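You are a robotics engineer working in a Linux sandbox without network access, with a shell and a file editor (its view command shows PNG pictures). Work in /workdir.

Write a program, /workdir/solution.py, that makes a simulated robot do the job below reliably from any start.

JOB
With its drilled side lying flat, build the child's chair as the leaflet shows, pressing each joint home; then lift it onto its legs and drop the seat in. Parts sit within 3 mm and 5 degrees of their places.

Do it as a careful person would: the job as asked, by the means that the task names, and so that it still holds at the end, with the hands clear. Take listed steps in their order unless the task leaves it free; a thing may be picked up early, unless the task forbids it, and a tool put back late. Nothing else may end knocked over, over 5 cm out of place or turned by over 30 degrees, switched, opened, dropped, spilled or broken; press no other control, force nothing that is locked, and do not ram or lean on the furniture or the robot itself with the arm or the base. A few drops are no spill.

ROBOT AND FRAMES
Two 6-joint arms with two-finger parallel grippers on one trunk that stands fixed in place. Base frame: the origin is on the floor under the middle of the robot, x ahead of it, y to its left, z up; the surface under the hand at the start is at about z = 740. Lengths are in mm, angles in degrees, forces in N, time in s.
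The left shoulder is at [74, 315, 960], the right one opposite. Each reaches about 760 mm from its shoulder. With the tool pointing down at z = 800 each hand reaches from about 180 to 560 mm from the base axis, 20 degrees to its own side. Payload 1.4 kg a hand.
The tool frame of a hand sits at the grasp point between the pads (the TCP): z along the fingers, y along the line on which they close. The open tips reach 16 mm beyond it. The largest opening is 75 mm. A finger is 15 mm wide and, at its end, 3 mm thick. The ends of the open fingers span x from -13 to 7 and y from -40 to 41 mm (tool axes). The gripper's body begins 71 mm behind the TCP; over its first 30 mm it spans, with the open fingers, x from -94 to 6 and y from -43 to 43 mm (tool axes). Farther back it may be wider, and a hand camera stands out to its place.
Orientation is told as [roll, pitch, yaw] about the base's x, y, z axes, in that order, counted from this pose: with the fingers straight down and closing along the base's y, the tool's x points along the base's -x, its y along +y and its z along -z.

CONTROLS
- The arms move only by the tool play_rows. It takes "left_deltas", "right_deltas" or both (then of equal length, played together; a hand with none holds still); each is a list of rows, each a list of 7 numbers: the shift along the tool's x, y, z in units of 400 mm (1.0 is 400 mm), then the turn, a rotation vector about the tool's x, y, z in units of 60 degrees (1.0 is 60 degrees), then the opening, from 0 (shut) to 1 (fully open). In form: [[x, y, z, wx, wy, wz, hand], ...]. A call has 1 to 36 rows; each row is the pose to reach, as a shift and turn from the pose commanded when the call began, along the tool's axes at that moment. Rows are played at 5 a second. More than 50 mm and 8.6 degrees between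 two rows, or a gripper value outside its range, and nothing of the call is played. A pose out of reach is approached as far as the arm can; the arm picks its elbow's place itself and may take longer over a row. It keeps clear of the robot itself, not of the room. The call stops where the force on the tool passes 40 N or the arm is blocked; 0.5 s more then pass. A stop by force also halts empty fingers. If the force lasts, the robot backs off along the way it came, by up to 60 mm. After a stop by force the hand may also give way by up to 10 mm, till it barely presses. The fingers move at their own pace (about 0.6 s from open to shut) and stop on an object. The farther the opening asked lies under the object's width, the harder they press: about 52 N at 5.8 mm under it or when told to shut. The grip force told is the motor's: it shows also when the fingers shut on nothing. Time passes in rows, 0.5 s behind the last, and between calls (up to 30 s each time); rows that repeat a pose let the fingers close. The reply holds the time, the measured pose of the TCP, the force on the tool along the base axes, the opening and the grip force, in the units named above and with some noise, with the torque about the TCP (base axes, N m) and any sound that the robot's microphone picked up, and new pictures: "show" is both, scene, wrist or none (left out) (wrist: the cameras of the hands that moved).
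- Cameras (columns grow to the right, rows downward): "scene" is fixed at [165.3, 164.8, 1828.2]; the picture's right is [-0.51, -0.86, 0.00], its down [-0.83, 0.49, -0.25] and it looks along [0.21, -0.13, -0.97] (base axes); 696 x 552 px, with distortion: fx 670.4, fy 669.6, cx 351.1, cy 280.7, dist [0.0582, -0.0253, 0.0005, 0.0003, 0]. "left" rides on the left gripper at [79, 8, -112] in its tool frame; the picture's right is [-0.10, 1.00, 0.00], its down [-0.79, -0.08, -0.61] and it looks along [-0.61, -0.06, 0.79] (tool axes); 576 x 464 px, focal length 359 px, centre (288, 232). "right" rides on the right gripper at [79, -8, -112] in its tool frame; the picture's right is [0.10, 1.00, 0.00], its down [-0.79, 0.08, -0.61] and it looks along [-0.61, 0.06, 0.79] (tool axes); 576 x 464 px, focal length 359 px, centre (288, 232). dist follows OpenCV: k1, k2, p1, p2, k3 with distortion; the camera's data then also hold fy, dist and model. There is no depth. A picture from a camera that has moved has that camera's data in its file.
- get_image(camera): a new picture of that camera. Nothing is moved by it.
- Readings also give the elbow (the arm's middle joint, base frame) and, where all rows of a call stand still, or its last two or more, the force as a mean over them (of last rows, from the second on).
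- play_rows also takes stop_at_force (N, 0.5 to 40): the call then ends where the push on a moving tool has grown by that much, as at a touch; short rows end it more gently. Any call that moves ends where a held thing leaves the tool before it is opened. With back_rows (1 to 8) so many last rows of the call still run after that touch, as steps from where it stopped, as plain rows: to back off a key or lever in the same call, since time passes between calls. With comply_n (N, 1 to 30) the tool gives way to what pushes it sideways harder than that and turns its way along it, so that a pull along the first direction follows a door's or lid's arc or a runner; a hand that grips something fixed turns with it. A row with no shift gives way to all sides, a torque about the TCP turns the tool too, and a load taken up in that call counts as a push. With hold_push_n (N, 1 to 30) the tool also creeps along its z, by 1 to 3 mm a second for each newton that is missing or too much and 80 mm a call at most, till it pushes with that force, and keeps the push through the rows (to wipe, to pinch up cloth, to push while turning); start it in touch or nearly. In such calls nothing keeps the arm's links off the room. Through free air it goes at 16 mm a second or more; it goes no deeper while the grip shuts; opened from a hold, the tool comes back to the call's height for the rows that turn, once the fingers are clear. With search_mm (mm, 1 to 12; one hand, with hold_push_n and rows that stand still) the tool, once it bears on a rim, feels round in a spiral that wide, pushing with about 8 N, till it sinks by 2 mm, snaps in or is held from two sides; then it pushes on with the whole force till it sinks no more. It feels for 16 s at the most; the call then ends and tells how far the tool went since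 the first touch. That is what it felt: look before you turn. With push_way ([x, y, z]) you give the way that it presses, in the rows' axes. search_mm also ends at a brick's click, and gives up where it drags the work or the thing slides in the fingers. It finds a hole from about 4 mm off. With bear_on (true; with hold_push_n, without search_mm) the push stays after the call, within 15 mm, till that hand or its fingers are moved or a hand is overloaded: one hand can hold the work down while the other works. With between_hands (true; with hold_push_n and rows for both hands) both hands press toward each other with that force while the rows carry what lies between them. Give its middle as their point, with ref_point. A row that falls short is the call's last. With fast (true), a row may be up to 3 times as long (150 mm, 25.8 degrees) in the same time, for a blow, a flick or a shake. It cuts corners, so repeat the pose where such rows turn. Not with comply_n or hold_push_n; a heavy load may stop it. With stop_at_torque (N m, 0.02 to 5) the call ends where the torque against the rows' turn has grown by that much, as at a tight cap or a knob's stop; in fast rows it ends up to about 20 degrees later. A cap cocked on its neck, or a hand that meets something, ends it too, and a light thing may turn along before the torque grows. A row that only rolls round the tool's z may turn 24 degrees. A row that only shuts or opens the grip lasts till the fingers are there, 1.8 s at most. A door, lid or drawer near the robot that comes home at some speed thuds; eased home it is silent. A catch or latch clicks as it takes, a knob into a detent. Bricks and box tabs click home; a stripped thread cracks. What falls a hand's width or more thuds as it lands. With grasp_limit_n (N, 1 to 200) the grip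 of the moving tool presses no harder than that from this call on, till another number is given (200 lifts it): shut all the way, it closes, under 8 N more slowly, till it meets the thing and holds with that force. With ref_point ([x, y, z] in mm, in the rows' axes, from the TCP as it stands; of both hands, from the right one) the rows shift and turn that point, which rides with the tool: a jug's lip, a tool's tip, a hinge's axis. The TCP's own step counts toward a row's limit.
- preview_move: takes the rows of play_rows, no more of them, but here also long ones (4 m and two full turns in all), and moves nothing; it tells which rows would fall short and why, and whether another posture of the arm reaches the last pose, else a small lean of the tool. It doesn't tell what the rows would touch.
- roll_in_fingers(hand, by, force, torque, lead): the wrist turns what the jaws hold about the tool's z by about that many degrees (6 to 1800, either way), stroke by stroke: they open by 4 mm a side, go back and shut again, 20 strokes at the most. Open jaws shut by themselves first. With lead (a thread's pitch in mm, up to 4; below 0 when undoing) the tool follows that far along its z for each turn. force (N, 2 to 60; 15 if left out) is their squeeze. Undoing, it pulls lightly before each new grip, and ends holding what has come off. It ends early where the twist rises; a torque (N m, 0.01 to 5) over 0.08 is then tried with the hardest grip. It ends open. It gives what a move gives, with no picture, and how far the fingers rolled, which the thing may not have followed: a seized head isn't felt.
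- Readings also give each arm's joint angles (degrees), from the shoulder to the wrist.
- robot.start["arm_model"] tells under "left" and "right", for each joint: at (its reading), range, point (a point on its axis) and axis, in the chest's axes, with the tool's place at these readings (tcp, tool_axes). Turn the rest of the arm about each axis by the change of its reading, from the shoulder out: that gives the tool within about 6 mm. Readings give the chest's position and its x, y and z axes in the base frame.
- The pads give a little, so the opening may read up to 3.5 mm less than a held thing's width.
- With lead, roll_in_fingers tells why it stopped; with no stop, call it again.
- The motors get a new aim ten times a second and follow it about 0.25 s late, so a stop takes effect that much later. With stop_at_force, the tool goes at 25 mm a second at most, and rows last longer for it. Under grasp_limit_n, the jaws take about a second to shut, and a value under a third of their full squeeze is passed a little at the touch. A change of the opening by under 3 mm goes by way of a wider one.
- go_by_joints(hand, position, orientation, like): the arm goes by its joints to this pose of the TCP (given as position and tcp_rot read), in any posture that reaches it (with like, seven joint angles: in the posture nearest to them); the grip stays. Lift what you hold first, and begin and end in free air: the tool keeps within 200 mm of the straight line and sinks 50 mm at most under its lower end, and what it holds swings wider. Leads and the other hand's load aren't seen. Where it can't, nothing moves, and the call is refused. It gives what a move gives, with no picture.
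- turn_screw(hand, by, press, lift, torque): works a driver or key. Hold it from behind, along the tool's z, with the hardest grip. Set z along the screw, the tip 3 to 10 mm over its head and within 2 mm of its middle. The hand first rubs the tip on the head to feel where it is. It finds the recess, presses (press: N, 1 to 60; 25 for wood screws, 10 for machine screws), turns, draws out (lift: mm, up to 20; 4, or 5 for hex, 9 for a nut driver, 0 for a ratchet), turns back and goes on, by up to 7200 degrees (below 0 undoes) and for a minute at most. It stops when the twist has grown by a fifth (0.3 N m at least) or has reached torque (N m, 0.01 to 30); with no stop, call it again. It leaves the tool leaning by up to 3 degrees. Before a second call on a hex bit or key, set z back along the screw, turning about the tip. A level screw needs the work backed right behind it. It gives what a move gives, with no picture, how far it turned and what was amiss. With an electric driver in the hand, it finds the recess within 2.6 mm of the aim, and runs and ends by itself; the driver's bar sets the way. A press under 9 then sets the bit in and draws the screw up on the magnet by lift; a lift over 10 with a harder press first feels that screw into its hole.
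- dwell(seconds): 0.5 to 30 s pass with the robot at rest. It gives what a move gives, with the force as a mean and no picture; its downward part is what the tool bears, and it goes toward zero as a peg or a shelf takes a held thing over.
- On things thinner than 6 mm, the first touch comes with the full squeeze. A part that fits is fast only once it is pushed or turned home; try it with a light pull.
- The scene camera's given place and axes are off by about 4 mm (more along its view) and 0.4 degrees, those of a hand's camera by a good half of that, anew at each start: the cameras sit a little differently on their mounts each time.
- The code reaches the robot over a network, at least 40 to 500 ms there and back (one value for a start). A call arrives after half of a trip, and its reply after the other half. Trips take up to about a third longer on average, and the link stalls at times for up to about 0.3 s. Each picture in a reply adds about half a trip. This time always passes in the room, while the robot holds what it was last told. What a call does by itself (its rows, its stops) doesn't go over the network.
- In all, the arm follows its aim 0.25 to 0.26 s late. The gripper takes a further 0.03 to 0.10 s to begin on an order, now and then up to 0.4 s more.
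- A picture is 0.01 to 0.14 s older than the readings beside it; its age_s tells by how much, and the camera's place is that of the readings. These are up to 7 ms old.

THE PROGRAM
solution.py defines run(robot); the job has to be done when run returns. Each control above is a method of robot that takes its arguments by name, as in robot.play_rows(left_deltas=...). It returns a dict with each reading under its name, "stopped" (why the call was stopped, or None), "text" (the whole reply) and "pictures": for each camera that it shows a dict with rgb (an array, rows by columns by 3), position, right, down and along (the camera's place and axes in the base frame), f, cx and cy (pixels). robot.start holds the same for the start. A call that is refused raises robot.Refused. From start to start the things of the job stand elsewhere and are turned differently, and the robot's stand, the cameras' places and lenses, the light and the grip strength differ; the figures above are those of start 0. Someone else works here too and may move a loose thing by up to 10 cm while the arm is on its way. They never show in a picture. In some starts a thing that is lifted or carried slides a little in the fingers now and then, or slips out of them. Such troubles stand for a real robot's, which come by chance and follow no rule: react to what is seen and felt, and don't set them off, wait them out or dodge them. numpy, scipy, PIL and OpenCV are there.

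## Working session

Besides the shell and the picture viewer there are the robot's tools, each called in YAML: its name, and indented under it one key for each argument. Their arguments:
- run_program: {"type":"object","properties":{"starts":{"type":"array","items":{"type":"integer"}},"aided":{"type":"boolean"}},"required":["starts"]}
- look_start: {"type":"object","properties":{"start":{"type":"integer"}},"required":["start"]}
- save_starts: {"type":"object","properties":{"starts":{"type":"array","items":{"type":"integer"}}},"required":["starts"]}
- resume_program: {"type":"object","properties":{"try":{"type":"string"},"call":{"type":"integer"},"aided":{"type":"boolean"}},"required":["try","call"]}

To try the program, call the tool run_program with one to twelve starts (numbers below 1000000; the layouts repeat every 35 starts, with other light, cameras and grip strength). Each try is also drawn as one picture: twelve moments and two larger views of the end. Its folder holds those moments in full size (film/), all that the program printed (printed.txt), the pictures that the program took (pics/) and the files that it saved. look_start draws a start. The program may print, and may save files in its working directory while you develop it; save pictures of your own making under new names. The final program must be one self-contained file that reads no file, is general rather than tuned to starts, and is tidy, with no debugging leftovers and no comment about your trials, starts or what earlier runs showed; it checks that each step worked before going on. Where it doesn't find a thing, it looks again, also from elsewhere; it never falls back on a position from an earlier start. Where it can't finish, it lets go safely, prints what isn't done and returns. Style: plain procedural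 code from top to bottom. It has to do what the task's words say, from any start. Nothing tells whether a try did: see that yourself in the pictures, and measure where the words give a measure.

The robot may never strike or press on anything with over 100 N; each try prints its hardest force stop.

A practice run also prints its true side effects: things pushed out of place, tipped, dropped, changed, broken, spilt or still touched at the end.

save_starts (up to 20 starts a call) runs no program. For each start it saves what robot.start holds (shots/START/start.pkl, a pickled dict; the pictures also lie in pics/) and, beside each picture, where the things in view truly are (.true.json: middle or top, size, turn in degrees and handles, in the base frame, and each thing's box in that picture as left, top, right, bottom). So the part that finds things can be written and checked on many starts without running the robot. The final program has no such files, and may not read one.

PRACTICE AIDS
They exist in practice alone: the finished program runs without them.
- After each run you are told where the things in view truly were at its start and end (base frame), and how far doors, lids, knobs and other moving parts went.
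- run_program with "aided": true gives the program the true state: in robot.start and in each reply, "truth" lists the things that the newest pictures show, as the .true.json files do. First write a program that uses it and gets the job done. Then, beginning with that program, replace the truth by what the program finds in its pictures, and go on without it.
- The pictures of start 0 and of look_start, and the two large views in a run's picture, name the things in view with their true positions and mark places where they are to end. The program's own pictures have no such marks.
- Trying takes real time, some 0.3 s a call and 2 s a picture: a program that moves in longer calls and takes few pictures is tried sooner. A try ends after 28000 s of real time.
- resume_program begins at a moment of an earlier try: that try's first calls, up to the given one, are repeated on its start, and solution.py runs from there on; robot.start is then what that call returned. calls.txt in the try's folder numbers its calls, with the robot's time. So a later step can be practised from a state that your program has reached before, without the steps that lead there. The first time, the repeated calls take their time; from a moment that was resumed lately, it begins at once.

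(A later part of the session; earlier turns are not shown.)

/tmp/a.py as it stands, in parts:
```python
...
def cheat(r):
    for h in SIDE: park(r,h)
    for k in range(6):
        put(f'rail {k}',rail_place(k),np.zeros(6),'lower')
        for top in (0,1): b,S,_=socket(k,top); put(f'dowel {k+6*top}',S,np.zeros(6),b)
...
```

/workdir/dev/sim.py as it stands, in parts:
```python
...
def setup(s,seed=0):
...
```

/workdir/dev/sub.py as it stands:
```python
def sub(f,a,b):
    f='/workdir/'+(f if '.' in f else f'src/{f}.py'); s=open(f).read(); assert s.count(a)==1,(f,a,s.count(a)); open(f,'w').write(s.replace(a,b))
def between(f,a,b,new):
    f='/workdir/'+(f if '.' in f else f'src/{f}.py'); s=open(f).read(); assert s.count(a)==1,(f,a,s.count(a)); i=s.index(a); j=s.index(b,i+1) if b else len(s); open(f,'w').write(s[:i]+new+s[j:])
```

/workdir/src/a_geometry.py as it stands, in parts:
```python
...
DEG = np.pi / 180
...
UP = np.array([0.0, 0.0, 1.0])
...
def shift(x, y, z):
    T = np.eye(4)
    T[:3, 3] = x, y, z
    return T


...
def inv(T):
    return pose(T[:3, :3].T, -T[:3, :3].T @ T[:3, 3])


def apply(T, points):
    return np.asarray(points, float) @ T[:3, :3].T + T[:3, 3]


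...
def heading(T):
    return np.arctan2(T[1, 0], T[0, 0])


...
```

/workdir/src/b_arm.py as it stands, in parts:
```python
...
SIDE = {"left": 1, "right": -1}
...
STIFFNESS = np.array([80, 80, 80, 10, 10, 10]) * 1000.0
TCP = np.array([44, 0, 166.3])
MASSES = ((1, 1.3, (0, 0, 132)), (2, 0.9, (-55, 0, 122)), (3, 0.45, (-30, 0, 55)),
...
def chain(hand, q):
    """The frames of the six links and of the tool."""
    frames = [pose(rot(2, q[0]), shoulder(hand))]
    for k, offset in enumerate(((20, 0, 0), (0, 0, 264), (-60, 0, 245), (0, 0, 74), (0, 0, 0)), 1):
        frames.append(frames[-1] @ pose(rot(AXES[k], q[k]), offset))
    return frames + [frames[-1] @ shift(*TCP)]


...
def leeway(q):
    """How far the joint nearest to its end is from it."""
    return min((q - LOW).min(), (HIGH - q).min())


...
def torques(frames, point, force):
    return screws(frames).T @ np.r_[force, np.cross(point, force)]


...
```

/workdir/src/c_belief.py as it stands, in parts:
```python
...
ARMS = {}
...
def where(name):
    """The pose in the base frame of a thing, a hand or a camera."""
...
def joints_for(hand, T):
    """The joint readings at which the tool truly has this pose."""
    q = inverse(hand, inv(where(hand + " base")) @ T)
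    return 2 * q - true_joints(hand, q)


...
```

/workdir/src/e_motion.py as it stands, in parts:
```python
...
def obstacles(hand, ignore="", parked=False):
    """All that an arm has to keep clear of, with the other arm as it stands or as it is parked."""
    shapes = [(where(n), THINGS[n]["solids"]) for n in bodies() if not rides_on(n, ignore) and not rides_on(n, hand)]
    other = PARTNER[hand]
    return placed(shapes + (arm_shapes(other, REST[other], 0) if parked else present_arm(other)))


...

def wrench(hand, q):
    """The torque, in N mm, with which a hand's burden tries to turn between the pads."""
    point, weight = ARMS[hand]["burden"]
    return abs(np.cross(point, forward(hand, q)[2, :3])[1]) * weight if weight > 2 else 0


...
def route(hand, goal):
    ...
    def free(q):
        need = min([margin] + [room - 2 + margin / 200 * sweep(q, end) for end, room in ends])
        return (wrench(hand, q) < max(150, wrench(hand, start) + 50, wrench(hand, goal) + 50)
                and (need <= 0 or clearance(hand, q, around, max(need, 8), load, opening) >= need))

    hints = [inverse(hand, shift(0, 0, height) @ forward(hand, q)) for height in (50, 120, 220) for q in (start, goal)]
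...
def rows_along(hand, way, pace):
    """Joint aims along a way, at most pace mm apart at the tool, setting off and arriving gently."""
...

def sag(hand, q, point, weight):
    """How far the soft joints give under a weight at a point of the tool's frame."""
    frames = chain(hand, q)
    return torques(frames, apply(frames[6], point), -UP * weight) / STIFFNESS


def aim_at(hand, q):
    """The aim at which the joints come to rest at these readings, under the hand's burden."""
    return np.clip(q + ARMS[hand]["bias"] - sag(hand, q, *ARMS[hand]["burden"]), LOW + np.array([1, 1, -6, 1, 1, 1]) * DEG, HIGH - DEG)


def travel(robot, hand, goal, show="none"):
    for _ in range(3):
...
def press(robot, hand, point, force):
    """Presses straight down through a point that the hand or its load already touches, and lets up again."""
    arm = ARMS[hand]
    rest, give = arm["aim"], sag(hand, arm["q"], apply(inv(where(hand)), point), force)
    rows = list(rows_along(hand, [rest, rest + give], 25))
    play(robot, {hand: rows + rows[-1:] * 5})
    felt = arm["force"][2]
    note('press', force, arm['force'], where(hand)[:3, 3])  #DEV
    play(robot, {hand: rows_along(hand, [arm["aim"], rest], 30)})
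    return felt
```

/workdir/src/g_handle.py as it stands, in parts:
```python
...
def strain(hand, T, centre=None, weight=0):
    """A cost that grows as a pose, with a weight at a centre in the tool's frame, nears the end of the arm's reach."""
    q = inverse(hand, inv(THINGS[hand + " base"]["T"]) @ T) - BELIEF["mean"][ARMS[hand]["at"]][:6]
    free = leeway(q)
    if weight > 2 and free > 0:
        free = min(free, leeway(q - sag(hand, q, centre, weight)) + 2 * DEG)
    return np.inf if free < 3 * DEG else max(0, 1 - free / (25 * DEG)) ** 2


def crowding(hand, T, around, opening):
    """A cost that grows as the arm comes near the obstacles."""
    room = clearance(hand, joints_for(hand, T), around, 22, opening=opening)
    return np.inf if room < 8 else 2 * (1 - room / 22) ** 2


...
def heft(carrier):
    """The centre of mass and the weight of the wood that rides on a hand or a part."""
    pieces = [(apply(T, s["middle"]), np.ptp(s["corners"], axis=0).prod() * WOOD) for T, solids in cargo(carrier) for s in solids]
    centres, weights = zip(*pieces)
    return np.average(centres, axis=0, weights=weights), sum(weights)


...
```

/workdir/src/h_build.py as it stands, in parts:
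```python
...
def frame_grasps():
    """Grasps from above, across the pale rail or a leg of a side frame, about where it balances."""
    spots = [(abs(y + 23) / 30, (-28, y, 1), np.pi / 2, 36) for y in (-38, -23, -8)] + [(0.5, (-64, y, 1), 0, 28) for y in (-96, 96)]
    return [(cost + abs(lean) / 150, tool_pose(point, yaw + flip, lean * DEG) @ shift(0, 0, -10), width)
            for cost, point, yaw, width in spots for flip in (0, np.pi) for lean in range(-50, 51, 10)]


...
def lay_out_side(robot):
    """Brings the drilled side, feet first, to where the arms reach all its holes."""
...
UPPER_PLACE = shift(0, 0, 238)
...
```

```bash
cd /workdir; cat /tmp/a.py; echo ------; cat dev/off.py; echo -----; cat dev/sim.py; echo -----; cat dev/fake.py; echo ----; cat dev/calls.py; nproc; free -g
```

```text
exec(open('/workdir/dev/fake.py').read())
def cheat(r):
    for h in SIDE: park(r,h)
    for k in range(6):
        put(f'rail {k}',rail_place(k),np.zeros(6),'lower')
        for top in (0,1): b,S,_=socket(k,top); put(f'dowel {k+6*top}',S,np.zeros(6),b)
def show(r): print('   chair',apply(where('lower'),(0,0,119))[:2],round(np.arctan2(where('lower')[1,1],where('lower')[0,1])/DEG-90)%360)
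build=[(fit_dowel,k,False) for k in (5,4,1,3,0,2)]+[(fit_rail,k) for k in (0,1,2,3,5,4)]+[(fit_dowel,k,True) for k in (5,4,1,3,0,2)]
steps=[(lay_out_side,)]+(build if sys.argv[1]=='all' else [(cheat,)])+[(fit_upper,)]+[(press_joint,k) for k in (0,2,3,1,4,5)]+[(stand_up,),(show,),(drop_seat_in,)]
for s in map(int,sys.argv[2:]): trial(s,steps,verbose=len(sys.argv)==3)
------
import os; os.environ["OMP_NUM_THREADS"]=os.environ["OPENBLAS_NUM_THREADS"]="1"
import glob,pickle,sys,time
exec(''.join(open(f).read() for f in sorted(glob.glob('/workdir/src/[a-y]_*.py')))+open('/workdir/dev/trace.py').read())
def fresh():
    THINGS.clear(); ARMS.clear(); LENSES.clear(); BELIEF.update(mean=np.zeros(0),cov=np.zeros((0,0)))
-----
exec(open('/workdir/dev/off.py').read())
sys.path.insert(0,'/workdir/dev'); from layouts import layout
os.makedirs('/tmp/sim',exist_ok=True); os.chdir('/tmp/sim')
START=pickle.load(open('/workdir/shots/0/start.pkl','rb'))
np.set_printoptions(precision=0)
def setup(s,seed=0):
    rng=np.random.default_rng(s*100+seed); fresh(); JOB.clear(); JOB['setbacks']=0; begin_belief(START); L=layout(s)
    g=lambda k:[t for t in sorted(L,key=lambda t:-t['centre'][1]) if k in t['name']]
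    P=lambda t:pose(rot(2,(t['yaw']+90)*DEG),t['centre'])
    ox,oy=np.array(g('drop-in')[0]['centre'][:2])-(575,-280); Z=np.zeros(6)
    for h in SIDE:
        a=ARMS[h]; BELIEF['mean'][a['at']][:6]=rng.normal(size=6)*(.7,.7,.7,2,2,2)*DEG; a.update(q=REST[h],aim=REST[h],terms=error_terms(h,REST[h],0))
    put('seat',shift(575+ox,-280+oy,809),Z,solids=SEAT); put('lower',P(g('left side')[0]),Z,solids=FRAME)
    for _ in range(200):
        put('upper',pose(rot(2,0),(378+ox+rng.uniform(-30,30),262+oy+rng.uniform(0,8),749)),Z,solids=FRAME)
        if gap_between(placed([(where('upper'),FRAME)]),placed([(where('lower'),FRAME)]),10)>=10: break
    put('tray',shift(494+ox,330+oy,740),Z,solids=TRAY)
    for k,(x,y) in enumerate(SOCKETS): put(f'dowel {k}',shift(x,y,25),Z,'tray',DOWEL)
    for k in range(6):
        if k<2: T=P(g('pine')[k]); y=T[1,3]
        else: y-=rng.uniform(42,62); T=pose(rot(2,rng.normal()*3*DEG),(308+ox+rng.uniform(-32,32),y,740+RAIL_WIDTHS[k]/2))
        put(f'rail {k}',T@pose(rot(1,-np.pi/2)),Z,solids=RAILS[RAIL_WIDTHS[k]])
    put('room',np.eye(4),Z,solids=[box((645+ox,1000),(-100+oy,430+oy),(740,1000)),box((850+ox,1000),(-700,700),(740,1000)),box((150+ox,900),(-900,-626+oy),(740,810)),box((150+ox,900),(520+oy,900),(740,810))])
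    put('seat stand',where('seat'),Z,solids=SEAT_STAND)
    JOB['edge']=150+ox; JOB['table']=(GRID[...,0]>150+ox)&(GRID[...,1]<520+oy)
    return ox,oy
-----
exec(open('/workdir/dev/sim.py').read())
import collections
ROWS=[0]
def play(robot,aims,show='none',**o):
    for h,rows in aims.items():
        a=ARMS[h]; prev=a['aim']
        for q in rows:
            d,an=apart(forward(h,prev),forward(h,q)); prev=q
            assert d<50 and an<8.6*DEG,('step',d,an/DEG)
        a['aim']=q=rows[-1]
        for _ in range(6): q=q+a['aim']-aim_at(h,q)
        a.update(q=q,terms=error_terms(h,q,0),gap=a['opening'] or WIDTH[0]); ROWS[0]+=len(rows)+5
    return {'short':False}
WIDTH=[0]; _grasp=grasp
def grasp(robot,plan,*a): WIDTH[0]=plan.get('width'); return _grasp(robot,plan,*a)
_release=release
def release(*a,**k): r=_release(*a,**k); WIDTH[0]=0; return r
def track(view,names=None): return {n:1 for n in THINGS}
def view_in(r,c): return {'camera':c}
def picture(r,c): return {'camera':c}
def doubt(*a): return np.zeros(3)
_press=press
def press(*a): HEARD.append('snap'); return _press(*a)
def checkpoint(t=''): pass
PLANS=[]
def note(*a):
    if 'plan' in a[0]: PLANS.append(a)
def trial(s,steps,seed=0,verbose=False):
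    setup(s,seed); PLANS.clear(); ROWS[0]=0; t=time.time(); res='ok'
    try:
        for f,*a in steps: f(None,*a)
    except Mishap as e: res=f'FAIL {f.__name__} {a} {e}'
    fl=lambda p:next((f'{x:.1f}' for x in p if isinstance(x,float)),'')
    print(s,where('lower')[:2,3],res,f'{time.time()-t:.0f}s sim {ROWS[0]/5:.0f}',' '.join(p[1][0]+''.join(x[0].upper() for x in p if isinstance(x,str) and x in SIDE)+fl(p) for p in PLANS),flush=True)
    if verbose:
        for p in PLANS: print('  ',*p)
_route=route
def route(hand,goal,*a):
    try: return _route(hand,goal,*a)
    except Mishap:
        pickle.dump((dump_state(),hand,goal),open(f'/tmp/sim/route{int(time.time()*10)%100000}.pkl','wb')); raise
----
exec(open('/workdir/dev/off.py').read())
np.set_printoptions(precision=1)
R=sys.argv[1]; a,b=map(int,sys.argv[2:4]); rows=len(sys.argv)>4
start,log=pickle.load(open(f'/workdir/runs/{R}/log.pkl','rb'))
cmd={h:read_pose(start,h) for h in SIDE}
for n,(k,kw,r) in enumerate(log,1):
    for h in SIDE:
        d=kw.get(h+'_deltas')
        if not d: continue
        P=[cmd[h]@twist(np.array(x[:6])*spread(400,60)) for x in d]; cmd[h]=P[-1]
        if a<=n<=b:
            if rows:
                for i,T in enumerate(P): print('      ',i+1,inverse(h,T)/DEG,T[:3,3])
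            print(n,round(r['time']),h,len(d),'aim',inverse(h,P[-1])/DEG,'q',inverse(h,read_pose(r,h))/DEG,r[h+'_position'],'lag',np.round(apart(P[-1],read_pose(r,h))/np.array([1,DEG])),'F',r[h+'_force'],r[h+'_ft_torque'],r[h+'_finger_gap'],r[h+'_grip_force'],r['stopped'])
        if r['stopped'] or 'out of reach' in r['text']: cmd[h]=read_pose(r,h)
2
               total        used        free      shared  buff/cache   available
Mem:               3           0           3           0           0           3
Swap:              0           0           0
```

```bash
cd /workdir; grep -v -E " ease |view|cand" runs/021_start32/notes.txt | tail -60 | cut -c1-260; python3 dev/calls.py 021_start32 432 470 | cut -c1-220
```

```text
[1170s c395] CHECKPOINT upper on
[1173s c396]    >> heard: snap
[1173s c396] press 12 [-1.69  0.2   8.5 ] [355.48   3.48 998.65]
[1180s c400] upper ['snap'] [-0.26 -0.06 -0.59 -0.57 -0.02 -0.04] |upper T[379, 24, 987] y-90 t0 d[ 3.3 -5.2 -0.5] |lower T[379, 24, 749] y-90 t0 d[ 3.5 -5.4  0. ]
[1180s c400] CHECKPOINT fit_upper
[1180s c400] STEP press_joint (0,)
[1180s c400] plan joint left 0.19 25.0
[1194s c404] press 24 [ 0.63 -0.43 21.64] [ 350.64  117.77 1006.22]
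[1197s c406] joint 0 ['snap'] |upper T[379, 24, 987] y-90 t0 d[ 3.8 -5.7  0.1]
[1197s c406] CHECKPOINT press_joint
[1197s c406] STEP press_joint (2,)
[1197s c406] plan joint left 0.19 25.0
[1205s c409] press 24 [ 0.88 -1.07 20.86] [ 265.17  119.03 1006.31]
[1209s c411] joint 2 ['snap'] |upper T[379, 24, 987] y-90 t0 d[ 2.9 -5.8  0.2]
[1209s c411] CHECKPOINT press_joint
[1209s c411] STEP press_joint (3,)
[1209s c411] plan joint right 0.19 25.0
[1224s c415] press 24 [ 0.1   0.38 19.98] [ 263.17  -81.46 1006.  ]
[1227s c417] joint 3 ['snap'] |upper T[379, 24, 987] y-90 t0 d[ 3.1 -5.7  0.2]
[1227s c417] CHECKPOINT press_joint
[1227s c417] STEP press_joint (1,)
[1227s c417] plan joint right 0.19 25.0
[1235s c420] press 24 [-0.82 -0.39 20.6 ] [ 349.7   -80.59 1005.23]
[1239s c422] joint 1 ['snap'] |upper T[379, 24, 987] y-90 t0 d[ 3.4 -5.8  0.2]
[1239s c422] CHECKPOINT press_joint
[1239s c422] STEP press_joint (4,)
[1239s c422] plan joint right 0.36 35.0
[1247s c425] press 20.92 [-0.36  0.43 18.32] [ 460.63  -81.92 1005.61]
[1251s c427] joint 4 ['snap'] |upper T[379, 24, 987] y-90 t0 d[ 3.8 -5.7  0.2]
[1251s c427] CHECKPOINT press_joint
[1251s c427] STEP press_joint (5,)
[1251s c427] plan joint right 0.54 45.0
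[1260s c430]    >> stopped in row 14 (right hand): the arm was blocked (hand on something outside); the commanded pose is now the measured one
[1260s c430] press 16.97 [-1.7  -0.26 14.25] [ 550.06  -79.3  1015.83]
[1262s c432] joint 5 ['snap'] |upper T[379, 24, 987] y-90 t0 d[ 4.2 -6.2  0.2]
[1262s c432] CHECKPOINT press_joint
[1262s c432] STEP stand_up ()
[1262s c432] plan chair [540. 320.] 165.0
[1262s c432] plan lower right 1.2 [ 0.    0.34 -0.94] [-28. -34. 238.] [ 43.  24.  73.  68. -15. -42.] [ 37.  70.  66. -49. -59. -86.]
[1281s c434] doubt [0.19 0.3  0.34]
[1287s c437] grasped lower 35.5 |lower T[378, 24, 749] y-90 t0 d[ 4.5 -5.6 -0. ]
[1291s c438] lifted |lower T[381, 28, 794] y-89 t1 d[ 2.9 -5.3  0.7] [ 354.67  -15.02 1031.06] [-1.4 -0.7 -9.2] (array([ 38.17, -20.29, 111.16]), np.float64(9.217781856))
[1310s c440]    >> stopped in row 36 (right hand): the arm was blocked; the commanded pose is now the measured one
[1318s c441]    >> right hand out of reach, approached as far as the arm can: row 30 (row 30: the arm is stretched; short by 5.0 mm and 1.0 degrees) | stopped in row 31 (right hand): the arm was blocked; the commanded pose is now the measured one
[1325s c442]    >> stopped in row 31 (right hand): the arm was blocked; the commanded pose is now the measured one
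[1325s c442] SETBACK stand_up () the right arm is held up on its way
[1325s c442] CHECKPOINT setback
[1334s c443]    >> stopped in row 36 (right hand): the arm was blocked; the commanded pose is now the measured one
[1343s c444]    >> stopped in row 36 (right hand): the arm was blocked; the commanded pose is now the measured one
[1352s c445]    >> stopped in row 36 (right hand): the arm was blocked; the commanded pose is now the measured one
[1359s c446]    >> right hand out of reach, approached as far as the arm can: row 27 (row 27: the arm is stretched; short by 4.0 mm and 0.0 degrees) | stopped in row 28 (right hand): the arm was blocked; the commanded pose is now the measured one
[1359s c446] SETBACK stand_up () the right arm is held up on its way
[1359s c446] CHECKPOINT setback
[1365s c447]    >> stopped in row 23 (right hand): the arm was blocked; the commanded pose is now the measured one
[1375s c449] hover [ 58.45 118.9  100.42  19.63  -7.12   0.85] |lower T[436, 143, 847] y-88 t21 d[ 5.5 -6.   2.4]
[1384s c451] down [41.96 57.92 31.77  6.73 -5.14  0.85] |lower T[418, 82, 778] y-88 t8 d[ 6.7 -5.9  2.8]
[1396s c454] SETBACK stand_up () lower is not where it was
[1396s c454] CHECKPOINT setback
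[1396s c454] wall 2388.86 cpu 197.72
[1396s c454] CHECKPOINT end
432 1262 right 4 aim [25.2 27.4 63.6 42.4  0.8  4.2] q [25.4 27.8 63.7 44.4  0.9  4.2] [534.1, -74.2, 1044.0] lag [12.  3.] F [-4.1, -1.6, -2.7] [0.03, -0.1, 0.03] 0.0 41.4 None
433 1278 right 16 aim [ 41.5  23.7  62.3  79.2 -14.9 -43.5] q [ 41.3  25.3  60.3  82.3 -15.4 -43.1] [344.1, -29.8, 1033.9] lag [6. 3.] F [4.7, 2.5, 3.0] [-0.04, 0.02, -0.06] 53.2 0.1 None
434 1281 right 8 aim [ 42.2  23.3  65.5  76.2 -14.9 -42.8] q [ 42.2  24.6  64.1  79.  -15.7 -42.5] [340.5, -23.7, 1021.9] lag [8. 3.] F [2.7, 2.0, 1.3] [-0.03, 0.03, 0.0] 53.2 0.0 None
435 1284 right 13 aim [ 43.5  22.8  74.1  65.4 -13.9 -41.5] q [ 43.4  23.2  73.8  68.1 -14.8 -41.2] [344.0, -11.1, 989.9] lag [11.  3.] F [-1.3, -0.5, -0.9] [0.03, -0.01, -0.08] 53.2 0.1 None
436 1286 right 7 aim [ 43.5  23.1  73.7  65.3 -13.8 -41.6] q [ 43.6  23.7  73.4  67.9 -14.8 -41.3] [345.0, -8.4, 988.6] lag [11.  3.] F [6.7, 4.8, 2.4] [-0.06, 0.02, 0.0] 53.2 0.1 None
437 1287 right 2 aim [ 43.5  23.1  73.7  65.3 -13.8 -41.6] q [ 43.6  23.8  73.4  67.7 -14.5 -41.3] [346.6, -8.8, 987.9] lag [10.  3.] F [-2.2, -0.7, 0.0] [0.17, -0.36, -0.09] 35.5 56.5 None
438 1291 right 14 aim [ 43.4  22.5  59.7  73.  -13.8 -42. ] q [ 43.4  26.3  59.3  78.6 -14.7 -41.5] [348.9, -7.4, 1033.5] lag [33.  9.] F [-1.4, -0.7, -9.2] [0.03, 0.09, 0.01] 35.5 57.2 None
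439 1302 right 36 aim [  38.3   13.8   58.6   76.3  -27.1 -111.3] q [  38.2   19.4   57.5   86.2  -25.2 -109.2] [367.5, -16.3, 1095.2] lag [59. 16.] F [0.2, 1.4, -8.2] [-0.44, 0.18, -0.04] 35.5 56.1 None
440 1310 right 36 aim [  42.4   14.7   57.4   29.7  -64.5 -114.8] q [  41.7   22.1   59.4   54.5  -54.2 -106.7] [363.4, 117.9, 1161.2] lag [172.  43.] F [1.3, 0.0, -6.8] [-0.85, 0.06, 0.1] 35.7 56.9 stopped in row 36 (ri
441 1318 right 36 aim [ 37.3  56.2  63.1 -54.6 -57.2 -91.9] q [ 40.6  68.1  24.2  -0.8 -62.6 -83.6] [509.9, 252.9, 1098.6] lag [65. 35.] F [-11.2, -8.8, -8.7] [-0.92, -0.06, 0.03] 35.7 57.5 stopped in row 31 (right hand)
442 1325 right 31 aim [ 36.9  59.7  63.7 -62.5 -56.8 -90.1] q [ 37.   70.3  53.3 -46.7 -63.2 -86.3] [533.3, 217.9, 1002.8] lag [108.  20.] F [0.7, -0.2, -6.3] [-0.86, -0.07, -0.11] 35.7 57.2 stopped in row 31 (right hand
443 1334 right 36 aim [ 37.1  61.   49.7 -58.5 -59.9 -90.7] q [ 37.   59.7  65.7 -52.8 -65.8 -89.2] [503.9, 201.9, 1054.0] lag [125.  23.] F [0.7, 1.9, -7.0] [-0.84, -0.21, -0.08] 35.9 57.0 stopped in row 36 (right hand)
444 1343 right 36 aim [ 45.1  27.9  50.    2.4 -35.9 -85.6] q [ 48.   14.   85.3   7.8 -30.  -85.4] [403.8, 149.2, 1162.0] lag [183.  27.] F [-1.9, -1.0, -7.6] [-0.9, 0.28, 0.1] 35.9 56.8 stopped in row 36 (right hand): 
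445 1352 right 36 aim [ 49.6  28.3  24.2  43.4 -20.1 -82.6] q [ 51.   14.   59.3  47.9 -18.3 -80.6] [370.9, 101.6, 1210.2] lag [154.  26.] F [1.1, 1.6, -5.6] [-0.76, 0.35, 0.11] 35.9 57.0 stopped in row 36 (right hand): 
446 1359 right 36 aim [ 58.3  30.8  35.3  56.5 -13.4 -79.6] q [ 62.5  41.2  20.8  74.  -13.  -90.3] [320.3, 188.0, 1150.0] lag [65. 17.] F [1.3, 0.8, -8.2] [-0.7, 0.21, 0.08] 35.9 56.4 stopped in row 28 (right hand): the
447 1365 right 23 aim [ 62.3  37.5  16.   63.9 -11.5 -93.8] q [ 62.5  29.2  43.4  65.9 -11.9 -91.1] [311.3, 164.5, 1137.2] lag [120.  22.] F [0.6, 1.4, -5.0] [-0.71, 0.21, 0.07] 35.9 57.0 stopped in row 23 (right hand): 
448 1373 right 36 aim [ 46.4  22.7  57.3  68.8 -12.8 -50.1] q [ 46.4  23.4  57.8  62.4 -15.4 -47.7] [380.2, 55.1, 1086.0] lag [25.  6.] F [1.4, 1.5, -6.6] [-0.37, 0.31, 0.03] 35.9 56.5 None
449 1375 right 9 aim [ 43.5  22.4  60.3  72.4 -13.5 -42. ] q [ 43.5  24.   60.4  64.6 -16.7 -39.9] [380.0, 32.1, 1060.6] lag [34.  7.] F [-10.5, -7.6, -15.9] [-0.25, 0.14, 0.0] 35.7 57.1 None
450 1380 right 14 aim [ 46.4  25.6  59.3  74.7  -4.5 -40.3] q [ 46.4  29.6  53.5  69.5  -8.6 -38.5] [383.7, 37.1, 1047.8] lag [44.  8.] F [-0.7, -1.6, -10.3] [-0.16, 0.27, -0.04] 35.7 56.7 None
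451 1384 right 20 aim [ 46.4  24.1  70.   75.9  -3.4 -41.1] q [ 46.8  29.1  60.8  69.8  -8.1 -39.9] [368.6, 21.9, 1012.3] lag [64. 11.] F [3.7, 3.6, -3.3] [-0.21, 0.55, -0.06] 35.7 57.0 None
452 1390 right 23 aim [ 46.7  28.3  61.4  67.3  -7.3 -40.1] q [ 46.7  34.7  50.4  65.4 -10.8 -38.2] [398.3, 66.0, 1029.7] lag [48.  7.] F [8.9, 9.9, -1.7] [-0.31, 0.38, -0.04] 35.7 56.9 None
453 1391 right 2 aim [ 46.7  28.3  61.4  67.3  -7.3 -40.1] q [ 46.9  31.9  48.7  59.6 -10.7 -38.5] [412.7, 82.3, 1075.3] lag [89. 17.] F [-1.1, -1.1, -1.1] [-0.03, 0.12, -0.04] 53.8 0.0 None
454 1396 right 23 aim [ 45.4  27.4  45.4  65.  -10.7 -39.8] q [ 45.2  24.8  45.1  50.  -14.2 -37.9] [425.1, 87.9, 1190.1] lag [78. 18.] F [2.7, 3.6, 5.2] [-0.04, 0.06, -0.05] 53.8 0.1 None
```

```bash
cd /workdir; python3 dev/calls.py 021_start32 400 432 | cut -c1-150; cat > /tmp/b.py <<'E'
exec(open('/workdir/dev/off.py').read())
for aim in ([38.3,13.8,58.6,76.3,-27.1,-111.3],[42.4,14.7,57.4,29.7,-64.5,-114.8],[36.9,59.7,63.7,-62.5,-56.8,-90.1]):
    a=np.array(aim)*DEG; q=a.copy()
    for _ in range(20): q=a+sag('right',q,(38,-20,111),9.2)
    q2=q.copy()
    for _ in range(20): q2=q+sag('right',q2,(38,-20,111),9.2)
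    print((q-a)/DEG,q2/DEG)
E
python3 /tmp/b.py; grep -l "was blocked" runs/*/notes.txt
```

```text
400 1180 left 8 aim [-36.4  16.2  72.3  71.3  26.   47. ] q [-36.5  16.4  73.2  70.6  25.8  47.1] [348.7, 32.4, 1040.9] lag [6. 0.] F [-1.0, 0.6, -1.0
401 1184 right 16 aim [-60.  -25.2  85.2  70.    0.1   0. ] q [-60.  -25.5  85.7  69.6  -0.3  -0.2] [183.3, -512.7, 1184.5] lag [1. 0.] F [1.1, -0.2, 
402 1187 left 12 aim [-31.1   2.4  88.6  63.5   1.6  -2.3] q [-31.5   2.7  88.8  63.2   1.6  -2.3] [348.3, 116.1, 1041.2] lag [3. 0.] F [1.6, -1.7, 2.
403 1190 left 11 aim [-31.2   1.6  96.   56.9   1.6  -2.4] q [-31.2   1.3  96.5  56.6   1.5  -2.1] [348.6, 118.3, 1014.3] lag [1. 0.] F [-2.8, 1.3, -0
404 1194 left 13 aim [-31.2   7.2 101.5  66.    0.8  -2.1] q [-31.3   2.2  96.7  57.5   1.2  -2.2] [345.3, 120.1, 1007.2] lag [74. 18.] F [0.8, -0.7, 
405 1196 left 7 aim [-31.2   1.6  96.   56.9   1.6  -2.4] q [-31.3   1.7  95.9  57.1   1.3  -2.3] [348.8, 118.2, 1014.5] lag [1. 0.] F [-3.5, 1.2, -3.
406 1197 left 4 aim [-31.2   2.9  86.6  65.    1.6  -2.3] q [-31.4   2.3  87.7  64.2   1.4  -2.5] [347.2, 117.4, 1048.5] lag [2. 0.] F [-2.1, 0.7, -2.
407 1199 left 6 aim [-41.  -12.2 101.5  65.2   1.4  -3. ] q [-40.5 -12.5 101.8  65.    1.6  -2.6] [262.1, 118.3, 1045.1] lag [2. 0.] F [4.1, -1.7, 3.9
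408 1202 left 11 aim [-41.2 -13.5 109.4  58.6   1.3  -3.1] q [-41.2 -13.6 109.6  58.4   1.2  -2.8] [261.0, 116.6, 1015.1] lag [1. 0.] F [0.9, -0.9, 2.
409 1205 left 12 aim [-41.2  -9.2 114.9  67.5   0.4  -2.8] q [-41.2 -13.  110.4  58.8   0.9  -2.8] [258.5, 119.8, 1007.7] lag [66. 17.] F [0.2, -0.6, 
410 1207 left 7 aim [-41.2 -13.5 109.4  58.6   1.3  -3.1] q [-41.1 -13.7 109.7  58.3   1.1  -2.8] [261.2, 117.0, 1014.9] lag [1. 0.] F [-1.4, 1.2, -2.
411 1209 left 4 aim [-41.2 -12.  100.2  66.4   1.3  -3.1] q [-41.4 -12.4 101.1  65.9   1.1  -3.2] [259.2, 116.9, 1047.4] lag [3. 0.] F [-1.5, 3.4, -4.
412 1213 left 17 aim [ 60.  -25.1  85.   70.1   0.1  -0.2] q [ 59.6 -25.1  85.3  69.8  -0.3  -0.4] [184.4, 512.9, 1184.6] lag [2. 0.] F [-0.1, -0.2, -
413 1217 right 18 aim [48.5 -5.9 96.2 63.3  0.8  5.3] q [48.2 -6.1 95.9 63.6  0.5  5. ] [261.7, -70.7, 1049.1] lag [3. 0.] F [-0.1, -0.3, 0.4] [0.0, 0
414 1220 right 11 aim [ 48.6  -6.9 104.   56.5   0.8   5.4] q [ 48.5  -7.2 104.3  56.3   0.8   5.5] [261.4, -69.6, 1016.8] lag [1. 0.] F [-0.1, -0.9, 
415 1224 right 13 aim [ 48.6  -2.  109.5  66.2   1.2   5.1] q [ 48.7  -6.3 104.8  57.    0.8   5.3] [258.4, -72.0, 1008.8] lag [73. 18.] F [-0.3, 0.0,
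416 1226 right 7 aim [ 48.6  -6.9 104.   56.5   0.8   5.4] q [ 48.8  -7.  104.1  56.4   1.    5.4] [261.1, -68.6, 1016.7] lag [0. 0.] F [-0.6, -2.4, -
417 1227 right 4 aim [48.5 -5.6 94.7 64.4  0.8  5.3] q [48.7 -5.4 94.7 64.   1.   5.3] [262.7, -67.7, 1051.0] lag [2. 0.] F [-3.1, -3.2, -5.1] [0.06, 
418 1229 right 6 aim [38.3  8.1 81.9 63.6  0.7  4.8] q [38.3  7.6 82.3 63.6  0.7  4.8] [347.6, -70.8, 1047.7] lag [2. 0.] F [-2.5, -1.1, -2.7] [-0.02,
419 1232 right 11 aim [38.3  6.9 90.2 56.5  0.7  4.9] q [38.4  7.1 89.9 56.9  0.9  5.1] [348.8, -69.2, 1016.7] lag [1. 0.] F [1.1, 1.9, 1.6] [-0.04, 0
420 1235 right 13 aim [38.3 13.  95.7 65.9  0.9  4.7] q [38.4  7.7 90.9 56.9  0.9  4.9] [346.2, -71.3, 1007.6] lag [79. 19.] F [-0.3, 0.0, 21.9] [0.04
421 1237 right 7 aim [38.3  6.9 90.2 56.5  0.7  4.9] q [38.4  6.9 90.2 56.6  0.8  5. ] [348.9, -69.3, 1016.5] lag [1. 0.] F [-1.9, -1.4, 0.0] [0.04, -
422 1239 right 4 aim [38.3  8.4 80.5 64.8  0.7  4.8] q [38.4  8.5 80.5 64.4  0.6  4.9] [350.0, -68.1, 1050.7] lag [2. 0.] F [-1.7, -2.3, -2.5] [0.03, 
423 1241 right 7 aim [29.6 19.4 71.2 53.   0.8  4.5] q [29.6 19.4 70.6 53.5  0.8  4.4] [459.5, -71.8, 1049.7] lag [2. 0.] F [-0.5, 1.2, 0.7] [-0.01, 0
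424 1244 right 11 aim [29.6 18.3 79.5 45.7  0.8  4.5] q [29.7 18.3 79.7 45.3  0.8  4.8] [460.8, -69.7, 1017.1] lag [1. 0.] F [-1.1, -1.7, -1.4] [-0.02
425 1247 right 14 aim [29.6 25.  84.9 59.2  0.9  4.3] q [29.7 18.8 80.1 46.1  0.9  4.5] [457.8, -72.5, 1009.1] lag [110.  24.] F [0.1, -0.7, 18.9] [0.
426 1250 right 8 aim [29.6 18.3 79.5 45.7  0.8  4.5] q [29.9 18.5 79.2 45.7  0.9  4.6] [460.5, -68.9, 1017.9] lag [2. 0.] F [6.5, 3.5, 2.6] [0.01, 0.1
427 1251 right 4 aim [29.6 19.8 69.4 54.3  0.8  4.5] q [29.6 19.3 70.3 53.7  0.8  4.6] [459.7, -71.5, 1052.4] lag [1. 0.] F [-3.1, -2.1, -1.4] [0.02, 
428 1253 right 6 aim [25.3 27.1 65.2 41.1  0.9  4.3] q [25.4 26.8 65.2 41.2  0.7  4.4] [539.0, -70.7, 1050.1] lag [3. 0.] F [-2.7, 0.2, -1.2] [-0.02, 
429 1256 right 11 aim [25.3 26.1 73.5 33.8  0.8  4.2] q [25.3 26.3 73.4 33.6  1.   4.3] [541.8, -71.6, 1017.9] lag [1. 0.] F [2.9, 0.9, 2.0] [-0.02, 0
430 1260 right 14 aim [25.3 32.4 78.4 48.6  0.8  4.1] q [25.2 26.4 73.3 32.2  1.   4.2] [547.2, -70.1, 1020.9] lag [138.  27.] F [0.8, 0.8, -0.2] [0.0
431 1261 right 2 aim [25.3 26.1 73.5 33.8  0.8  4.2] q [25.4 26.3 73.3 33.9  1.   4.2] [541.3, -71.6, 1017.4] lag [1. 0.] F [2.8, 1.6, 2.0] [0.06, -0.
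432 1262 right 4 aim [25.2 27.4 63.6 42.4  0.8  4.2] q [25.4 27.8 63.7 44.4  0.9  4.2] [534.1, -74.2, 1044.0] lag [12.  3.] F [-4.1, -1.6, -2.7] [0.03
[0.   3.   2.5  8.03 2.55 2.1 ] [  38.3    19.55   63.26   89.24  -22.49 -107.8 ]
[ 0.    3.77  3.22 13.68  5.69  4.25] [  42.4    22.18   63.68   55.17  -51.73 -106.76]
[ 0.    4.95  3.38 15.27 -0.96  4.31] [ 36.9   69.53  70.33 -31.95 -54.87 -81.47]
runs/014_start0/notes.txt
runs/019_start16/notes.txt
runs/021_start32/notes.txt
```

```bash
cd /workdir; cat > /tmp/p.py <<'E'
import sys; sys.path.insert(0,'/workdir/dev')
from sub import *
sub('e_motion','''def wrench(hand, q):''','''def sag(hand, q, point, weight):
    """How far the soft joints give under a weight at a point of the tool's frame."""
    frames = chain(hand, q)
    return torques(frames, apply(frames[6], point), -UP * weight) / STIFFNESS


def overload(hand, q, point, weight):
    """Over 1 where a weight makes a joint give so far that the robot would stop."""
    return np.abs(sag(hand, q, point, weight) / MOST_GIVE).max() if weight > 4 else 0


def wrench(hand, q):''')
sub('e_motion','''def sag(hand, q, point, weight):
    """How far the soft joints give under a weight at a point of the tool's frame."""
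    frames = chain(hand, q)
    return torques(frames, apply(frames[6], point), -UP * weight) / STIFFNESS


def aim_at''','''def aim_at''')
sub('b_arm','TCP = np.array','MOST_GIVE = np.array([9.5, 9.5, 9.5, 11.8, 11.8, 11.8]) * DEG\nTCP = np.array')
sub('e_motion','''wrench(hand, goal) + 50)
''','''wrench(hand, goal) + 50)
                and overload(hand, q, *ARMS[hand]["burden"]) < 1.04
''')
sub('g_handle','''    if weight > 2 and free > 0:
        free = min(free, leeway(q - sag(hand, q, centre, weight)) + 2 * DEG)
''','''    if weight > 2 and free > 0:
        free = min(free, leeway(q - sag(hand, q, centre, weight)) + 2 * DEG) * (overload(hand, q, centre, weight) < 1)
''')
sub('e_motion','''    rows = list(rows_along(hand, [rest, rest + give], 25))''','''    rows = list(rows_along(hand, [rest, rest + give / max(1, np.abs(give / MOST_GIVE).max())], 25))''')
E
python3 /tmp/p.py; (timeout 560 python3 /tmp/a.py end 0 1 2 3 4 5 6 7 > /tmp/o1.txt &  timeout 560 python3 /tmp/a.py end 32 8 9 10 11 12 13 14 > /tmp/o2.txt; wait); cat /tmp/o1.txt /tmp/o2.txt
```

```text
0 [392.  19.] FAIL stand_up [] the right arm finds no free way 28s sim 190 lL1.0 uL1.1 jL0.2 jL0.2 jR0.2 jR0.2 jR0.4 jR0.5 c165.0 lR3.4
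   chair [450. 240.] 90
1 [450. 359.] ok 17s sim 248 uL2.1 jL0.2 jL0.2 jR0.2 jR0.2 jR0.2 jR0.4 c180.0 lR2.9 sR1.1
2 [392.  25.] FAIL stand_up [] the right arm finds no free way 27s sim 194 lL1.0 uL1.1 jL0.2 jL0.2 jR0.2 jR0.2 jR0.4 jR0.5 c165.0 lR3.7
   chair [600.  40.] 90
3 [600. 159.] ok 27s sim 315 lR1.1 uL1.5 jL0.2 jL0.2 jR0.2 jR0.2 jR0.4 jR0.5 c180.0 lL1.2 sR1.0
   chair [540.   0.] 90
4 [540. 119.] ok 25s sim 314 lR1.0 uR1.7 jR0.3 jR0.2 jR0.2 jR0.2 jR0.4 jR0.5 c180.0 lL2.1 sR1.4
   chair [480. 240.] 90
5 [480. 359.] ok 25s sim 280 uL1.7 jL0.2 jL0.2 jR0.3 jR0.2 jR0.3 jR0.4 c180.0 lR4.3 c180.0 lR1.2 sR1.0
6 [404. -10.] FAIL stand_up [] the right arm finds no free way 32s sim 199 lR1.0 uL1.2 jL0.2 jL0.2 jR0.2 jR0.2 jR0.4 jR0.5 c180.0 lR1.9
7 [417. -89.] FAIL fit_upper [] no arm gets at the part 0s sim 0 
   chair [450. 320.] 90
32 [450. 439.] ok 33s sim 288 lR1.0 uL1.1 jL0.2 jL0.2 jR0.2 jR0.2 jR0.4 jR0.5 c180.0 lR2.1 sR1.3
   chair [ 480. -120.] 300
8 [ 540. -223.] FAIL drop_seat_in [] no arm can take the seat to the chair 24s sim 225 lR1.0 uR1.4 jR0.2 jR0.2 jR0.2 jR0.2 jR0.2 jR0.4 c30.0 lR6.4
   chair [540.  40.] 90
9 [540. 159.] ok 29s sim 323 lR1.0 uR1.4 jL0.2 jL0.2 jR0.2 jR0.2 jR0.4 jR0.5 c180.0 lL2.0 sR1.2
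   chair [570. -80.] 75
10 [601.  35.] ok 23s sim 319 lR1.4 uL1.6 jR0.2 jR0.2 jR0.2 jR0.2 jR0.3 jR0.5 c165.0 lL1.4 sR1.2
   chair [420. 160.] 75
11 [451. 275.] FAIL drop_seat_in [] the right arm finds no free way 32s sim 208 uL1.1 jL0.2 jL0.2 jR0.2 jR0.2 jR0.4 jR0.5 c165.0 lR2.9 sR1.5
   chair [600.  40.] 90
12 [600. 159.] ok 33s sim 321 lR1.0 uR1.5 jL0.2 jL0.2 jR0.2 jR0.2 jR0.4 jR0.5 c180.0 lL1.3 sR1.0
13 [420. -55.] FAIL fit_upper [] no arm gets at the part 0s sim 0 
   chair [450. 240.] 90
14 [450. 359.] ok 23s sim 253 uL2.1 jR0.2 jR0.2 jR0.2 jR0.2 jR0.3 jR0.5 c180.0 lR2.1 sR1.1
```

```bash
cd /workdir; cat > /tmp/c.py <<'E'
exec(open('/tmp/a.py').read().split('for s in map')[0])
np.set_printoptions(precision=1)
for s in (7,13,30):
    ox,oy=setup(s); print(s,ox,oy,where('lower')[:2,3],heading(where('lower'))/DEG,where('upper')[:2,3]); lay_out_side(None); cheat(None); print(where('lower')[:2,3])
    for h in SIDE:
        ar=obstacles(h,'upper',parked=True)
        for c,G,w in frame_grasps():
            A,B=where('upper')@G,where('lower')@UPPER_PLACE@G
            st=[strain(h,A),strain(h,B),strain(h,shift(0,0,36)@B,apply(inv(G),heft('upper')[0]),2.9)]
            if max(st[:2])<9: print('  ',h,G[:3,3],G[:3,2],np.array(st),crowding(h,A,ar,w+17),crowding(h,B,ar,w+17),joints_for(h,B)/DEG)
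E
python3 /tmp/c.py; cat dev/layouts.py
```

```text
import json,glob,numpy as np
def layout(s):
    out={}
    for f in glob.glob(f'/workdir/shots/{s}/pics/*.true.json'):
        d=json.load(open(f))
        for t in d['things']: out[(t['name'],tuple(t['centre']))]=t
    return list(out.values())
if __name__=='__main__':
  for s in range(35):
    L=layout(s); f=lambda k:' '.join(f"({t['centre'][0]:.0f},{t['centre'][1]:.0f},{t['yaw']+90:.0f})" for t in sorted(L,key=lambda t:-t['centre'][1]) if k in t['name'])
    print(s,'L',f('left side'),'U',f('right side'),'S',f('drop-in'),'P',f('pine'),'T',f('thin'),'W',f('wide'))Traceback (most recent call last):
  File "/tmp/c.py", line 1, in <module>
    exec(open('/tmp/a.py').read().split('for s in map')[0])
    ~~~~^^^^^^^^^^^^^^^^^^^^^^^^^^^^^^^^^^^^^^^^^^^^^^^^^^^
  File "<string>", line 9, in <module>
IndexError: list index out of range
```

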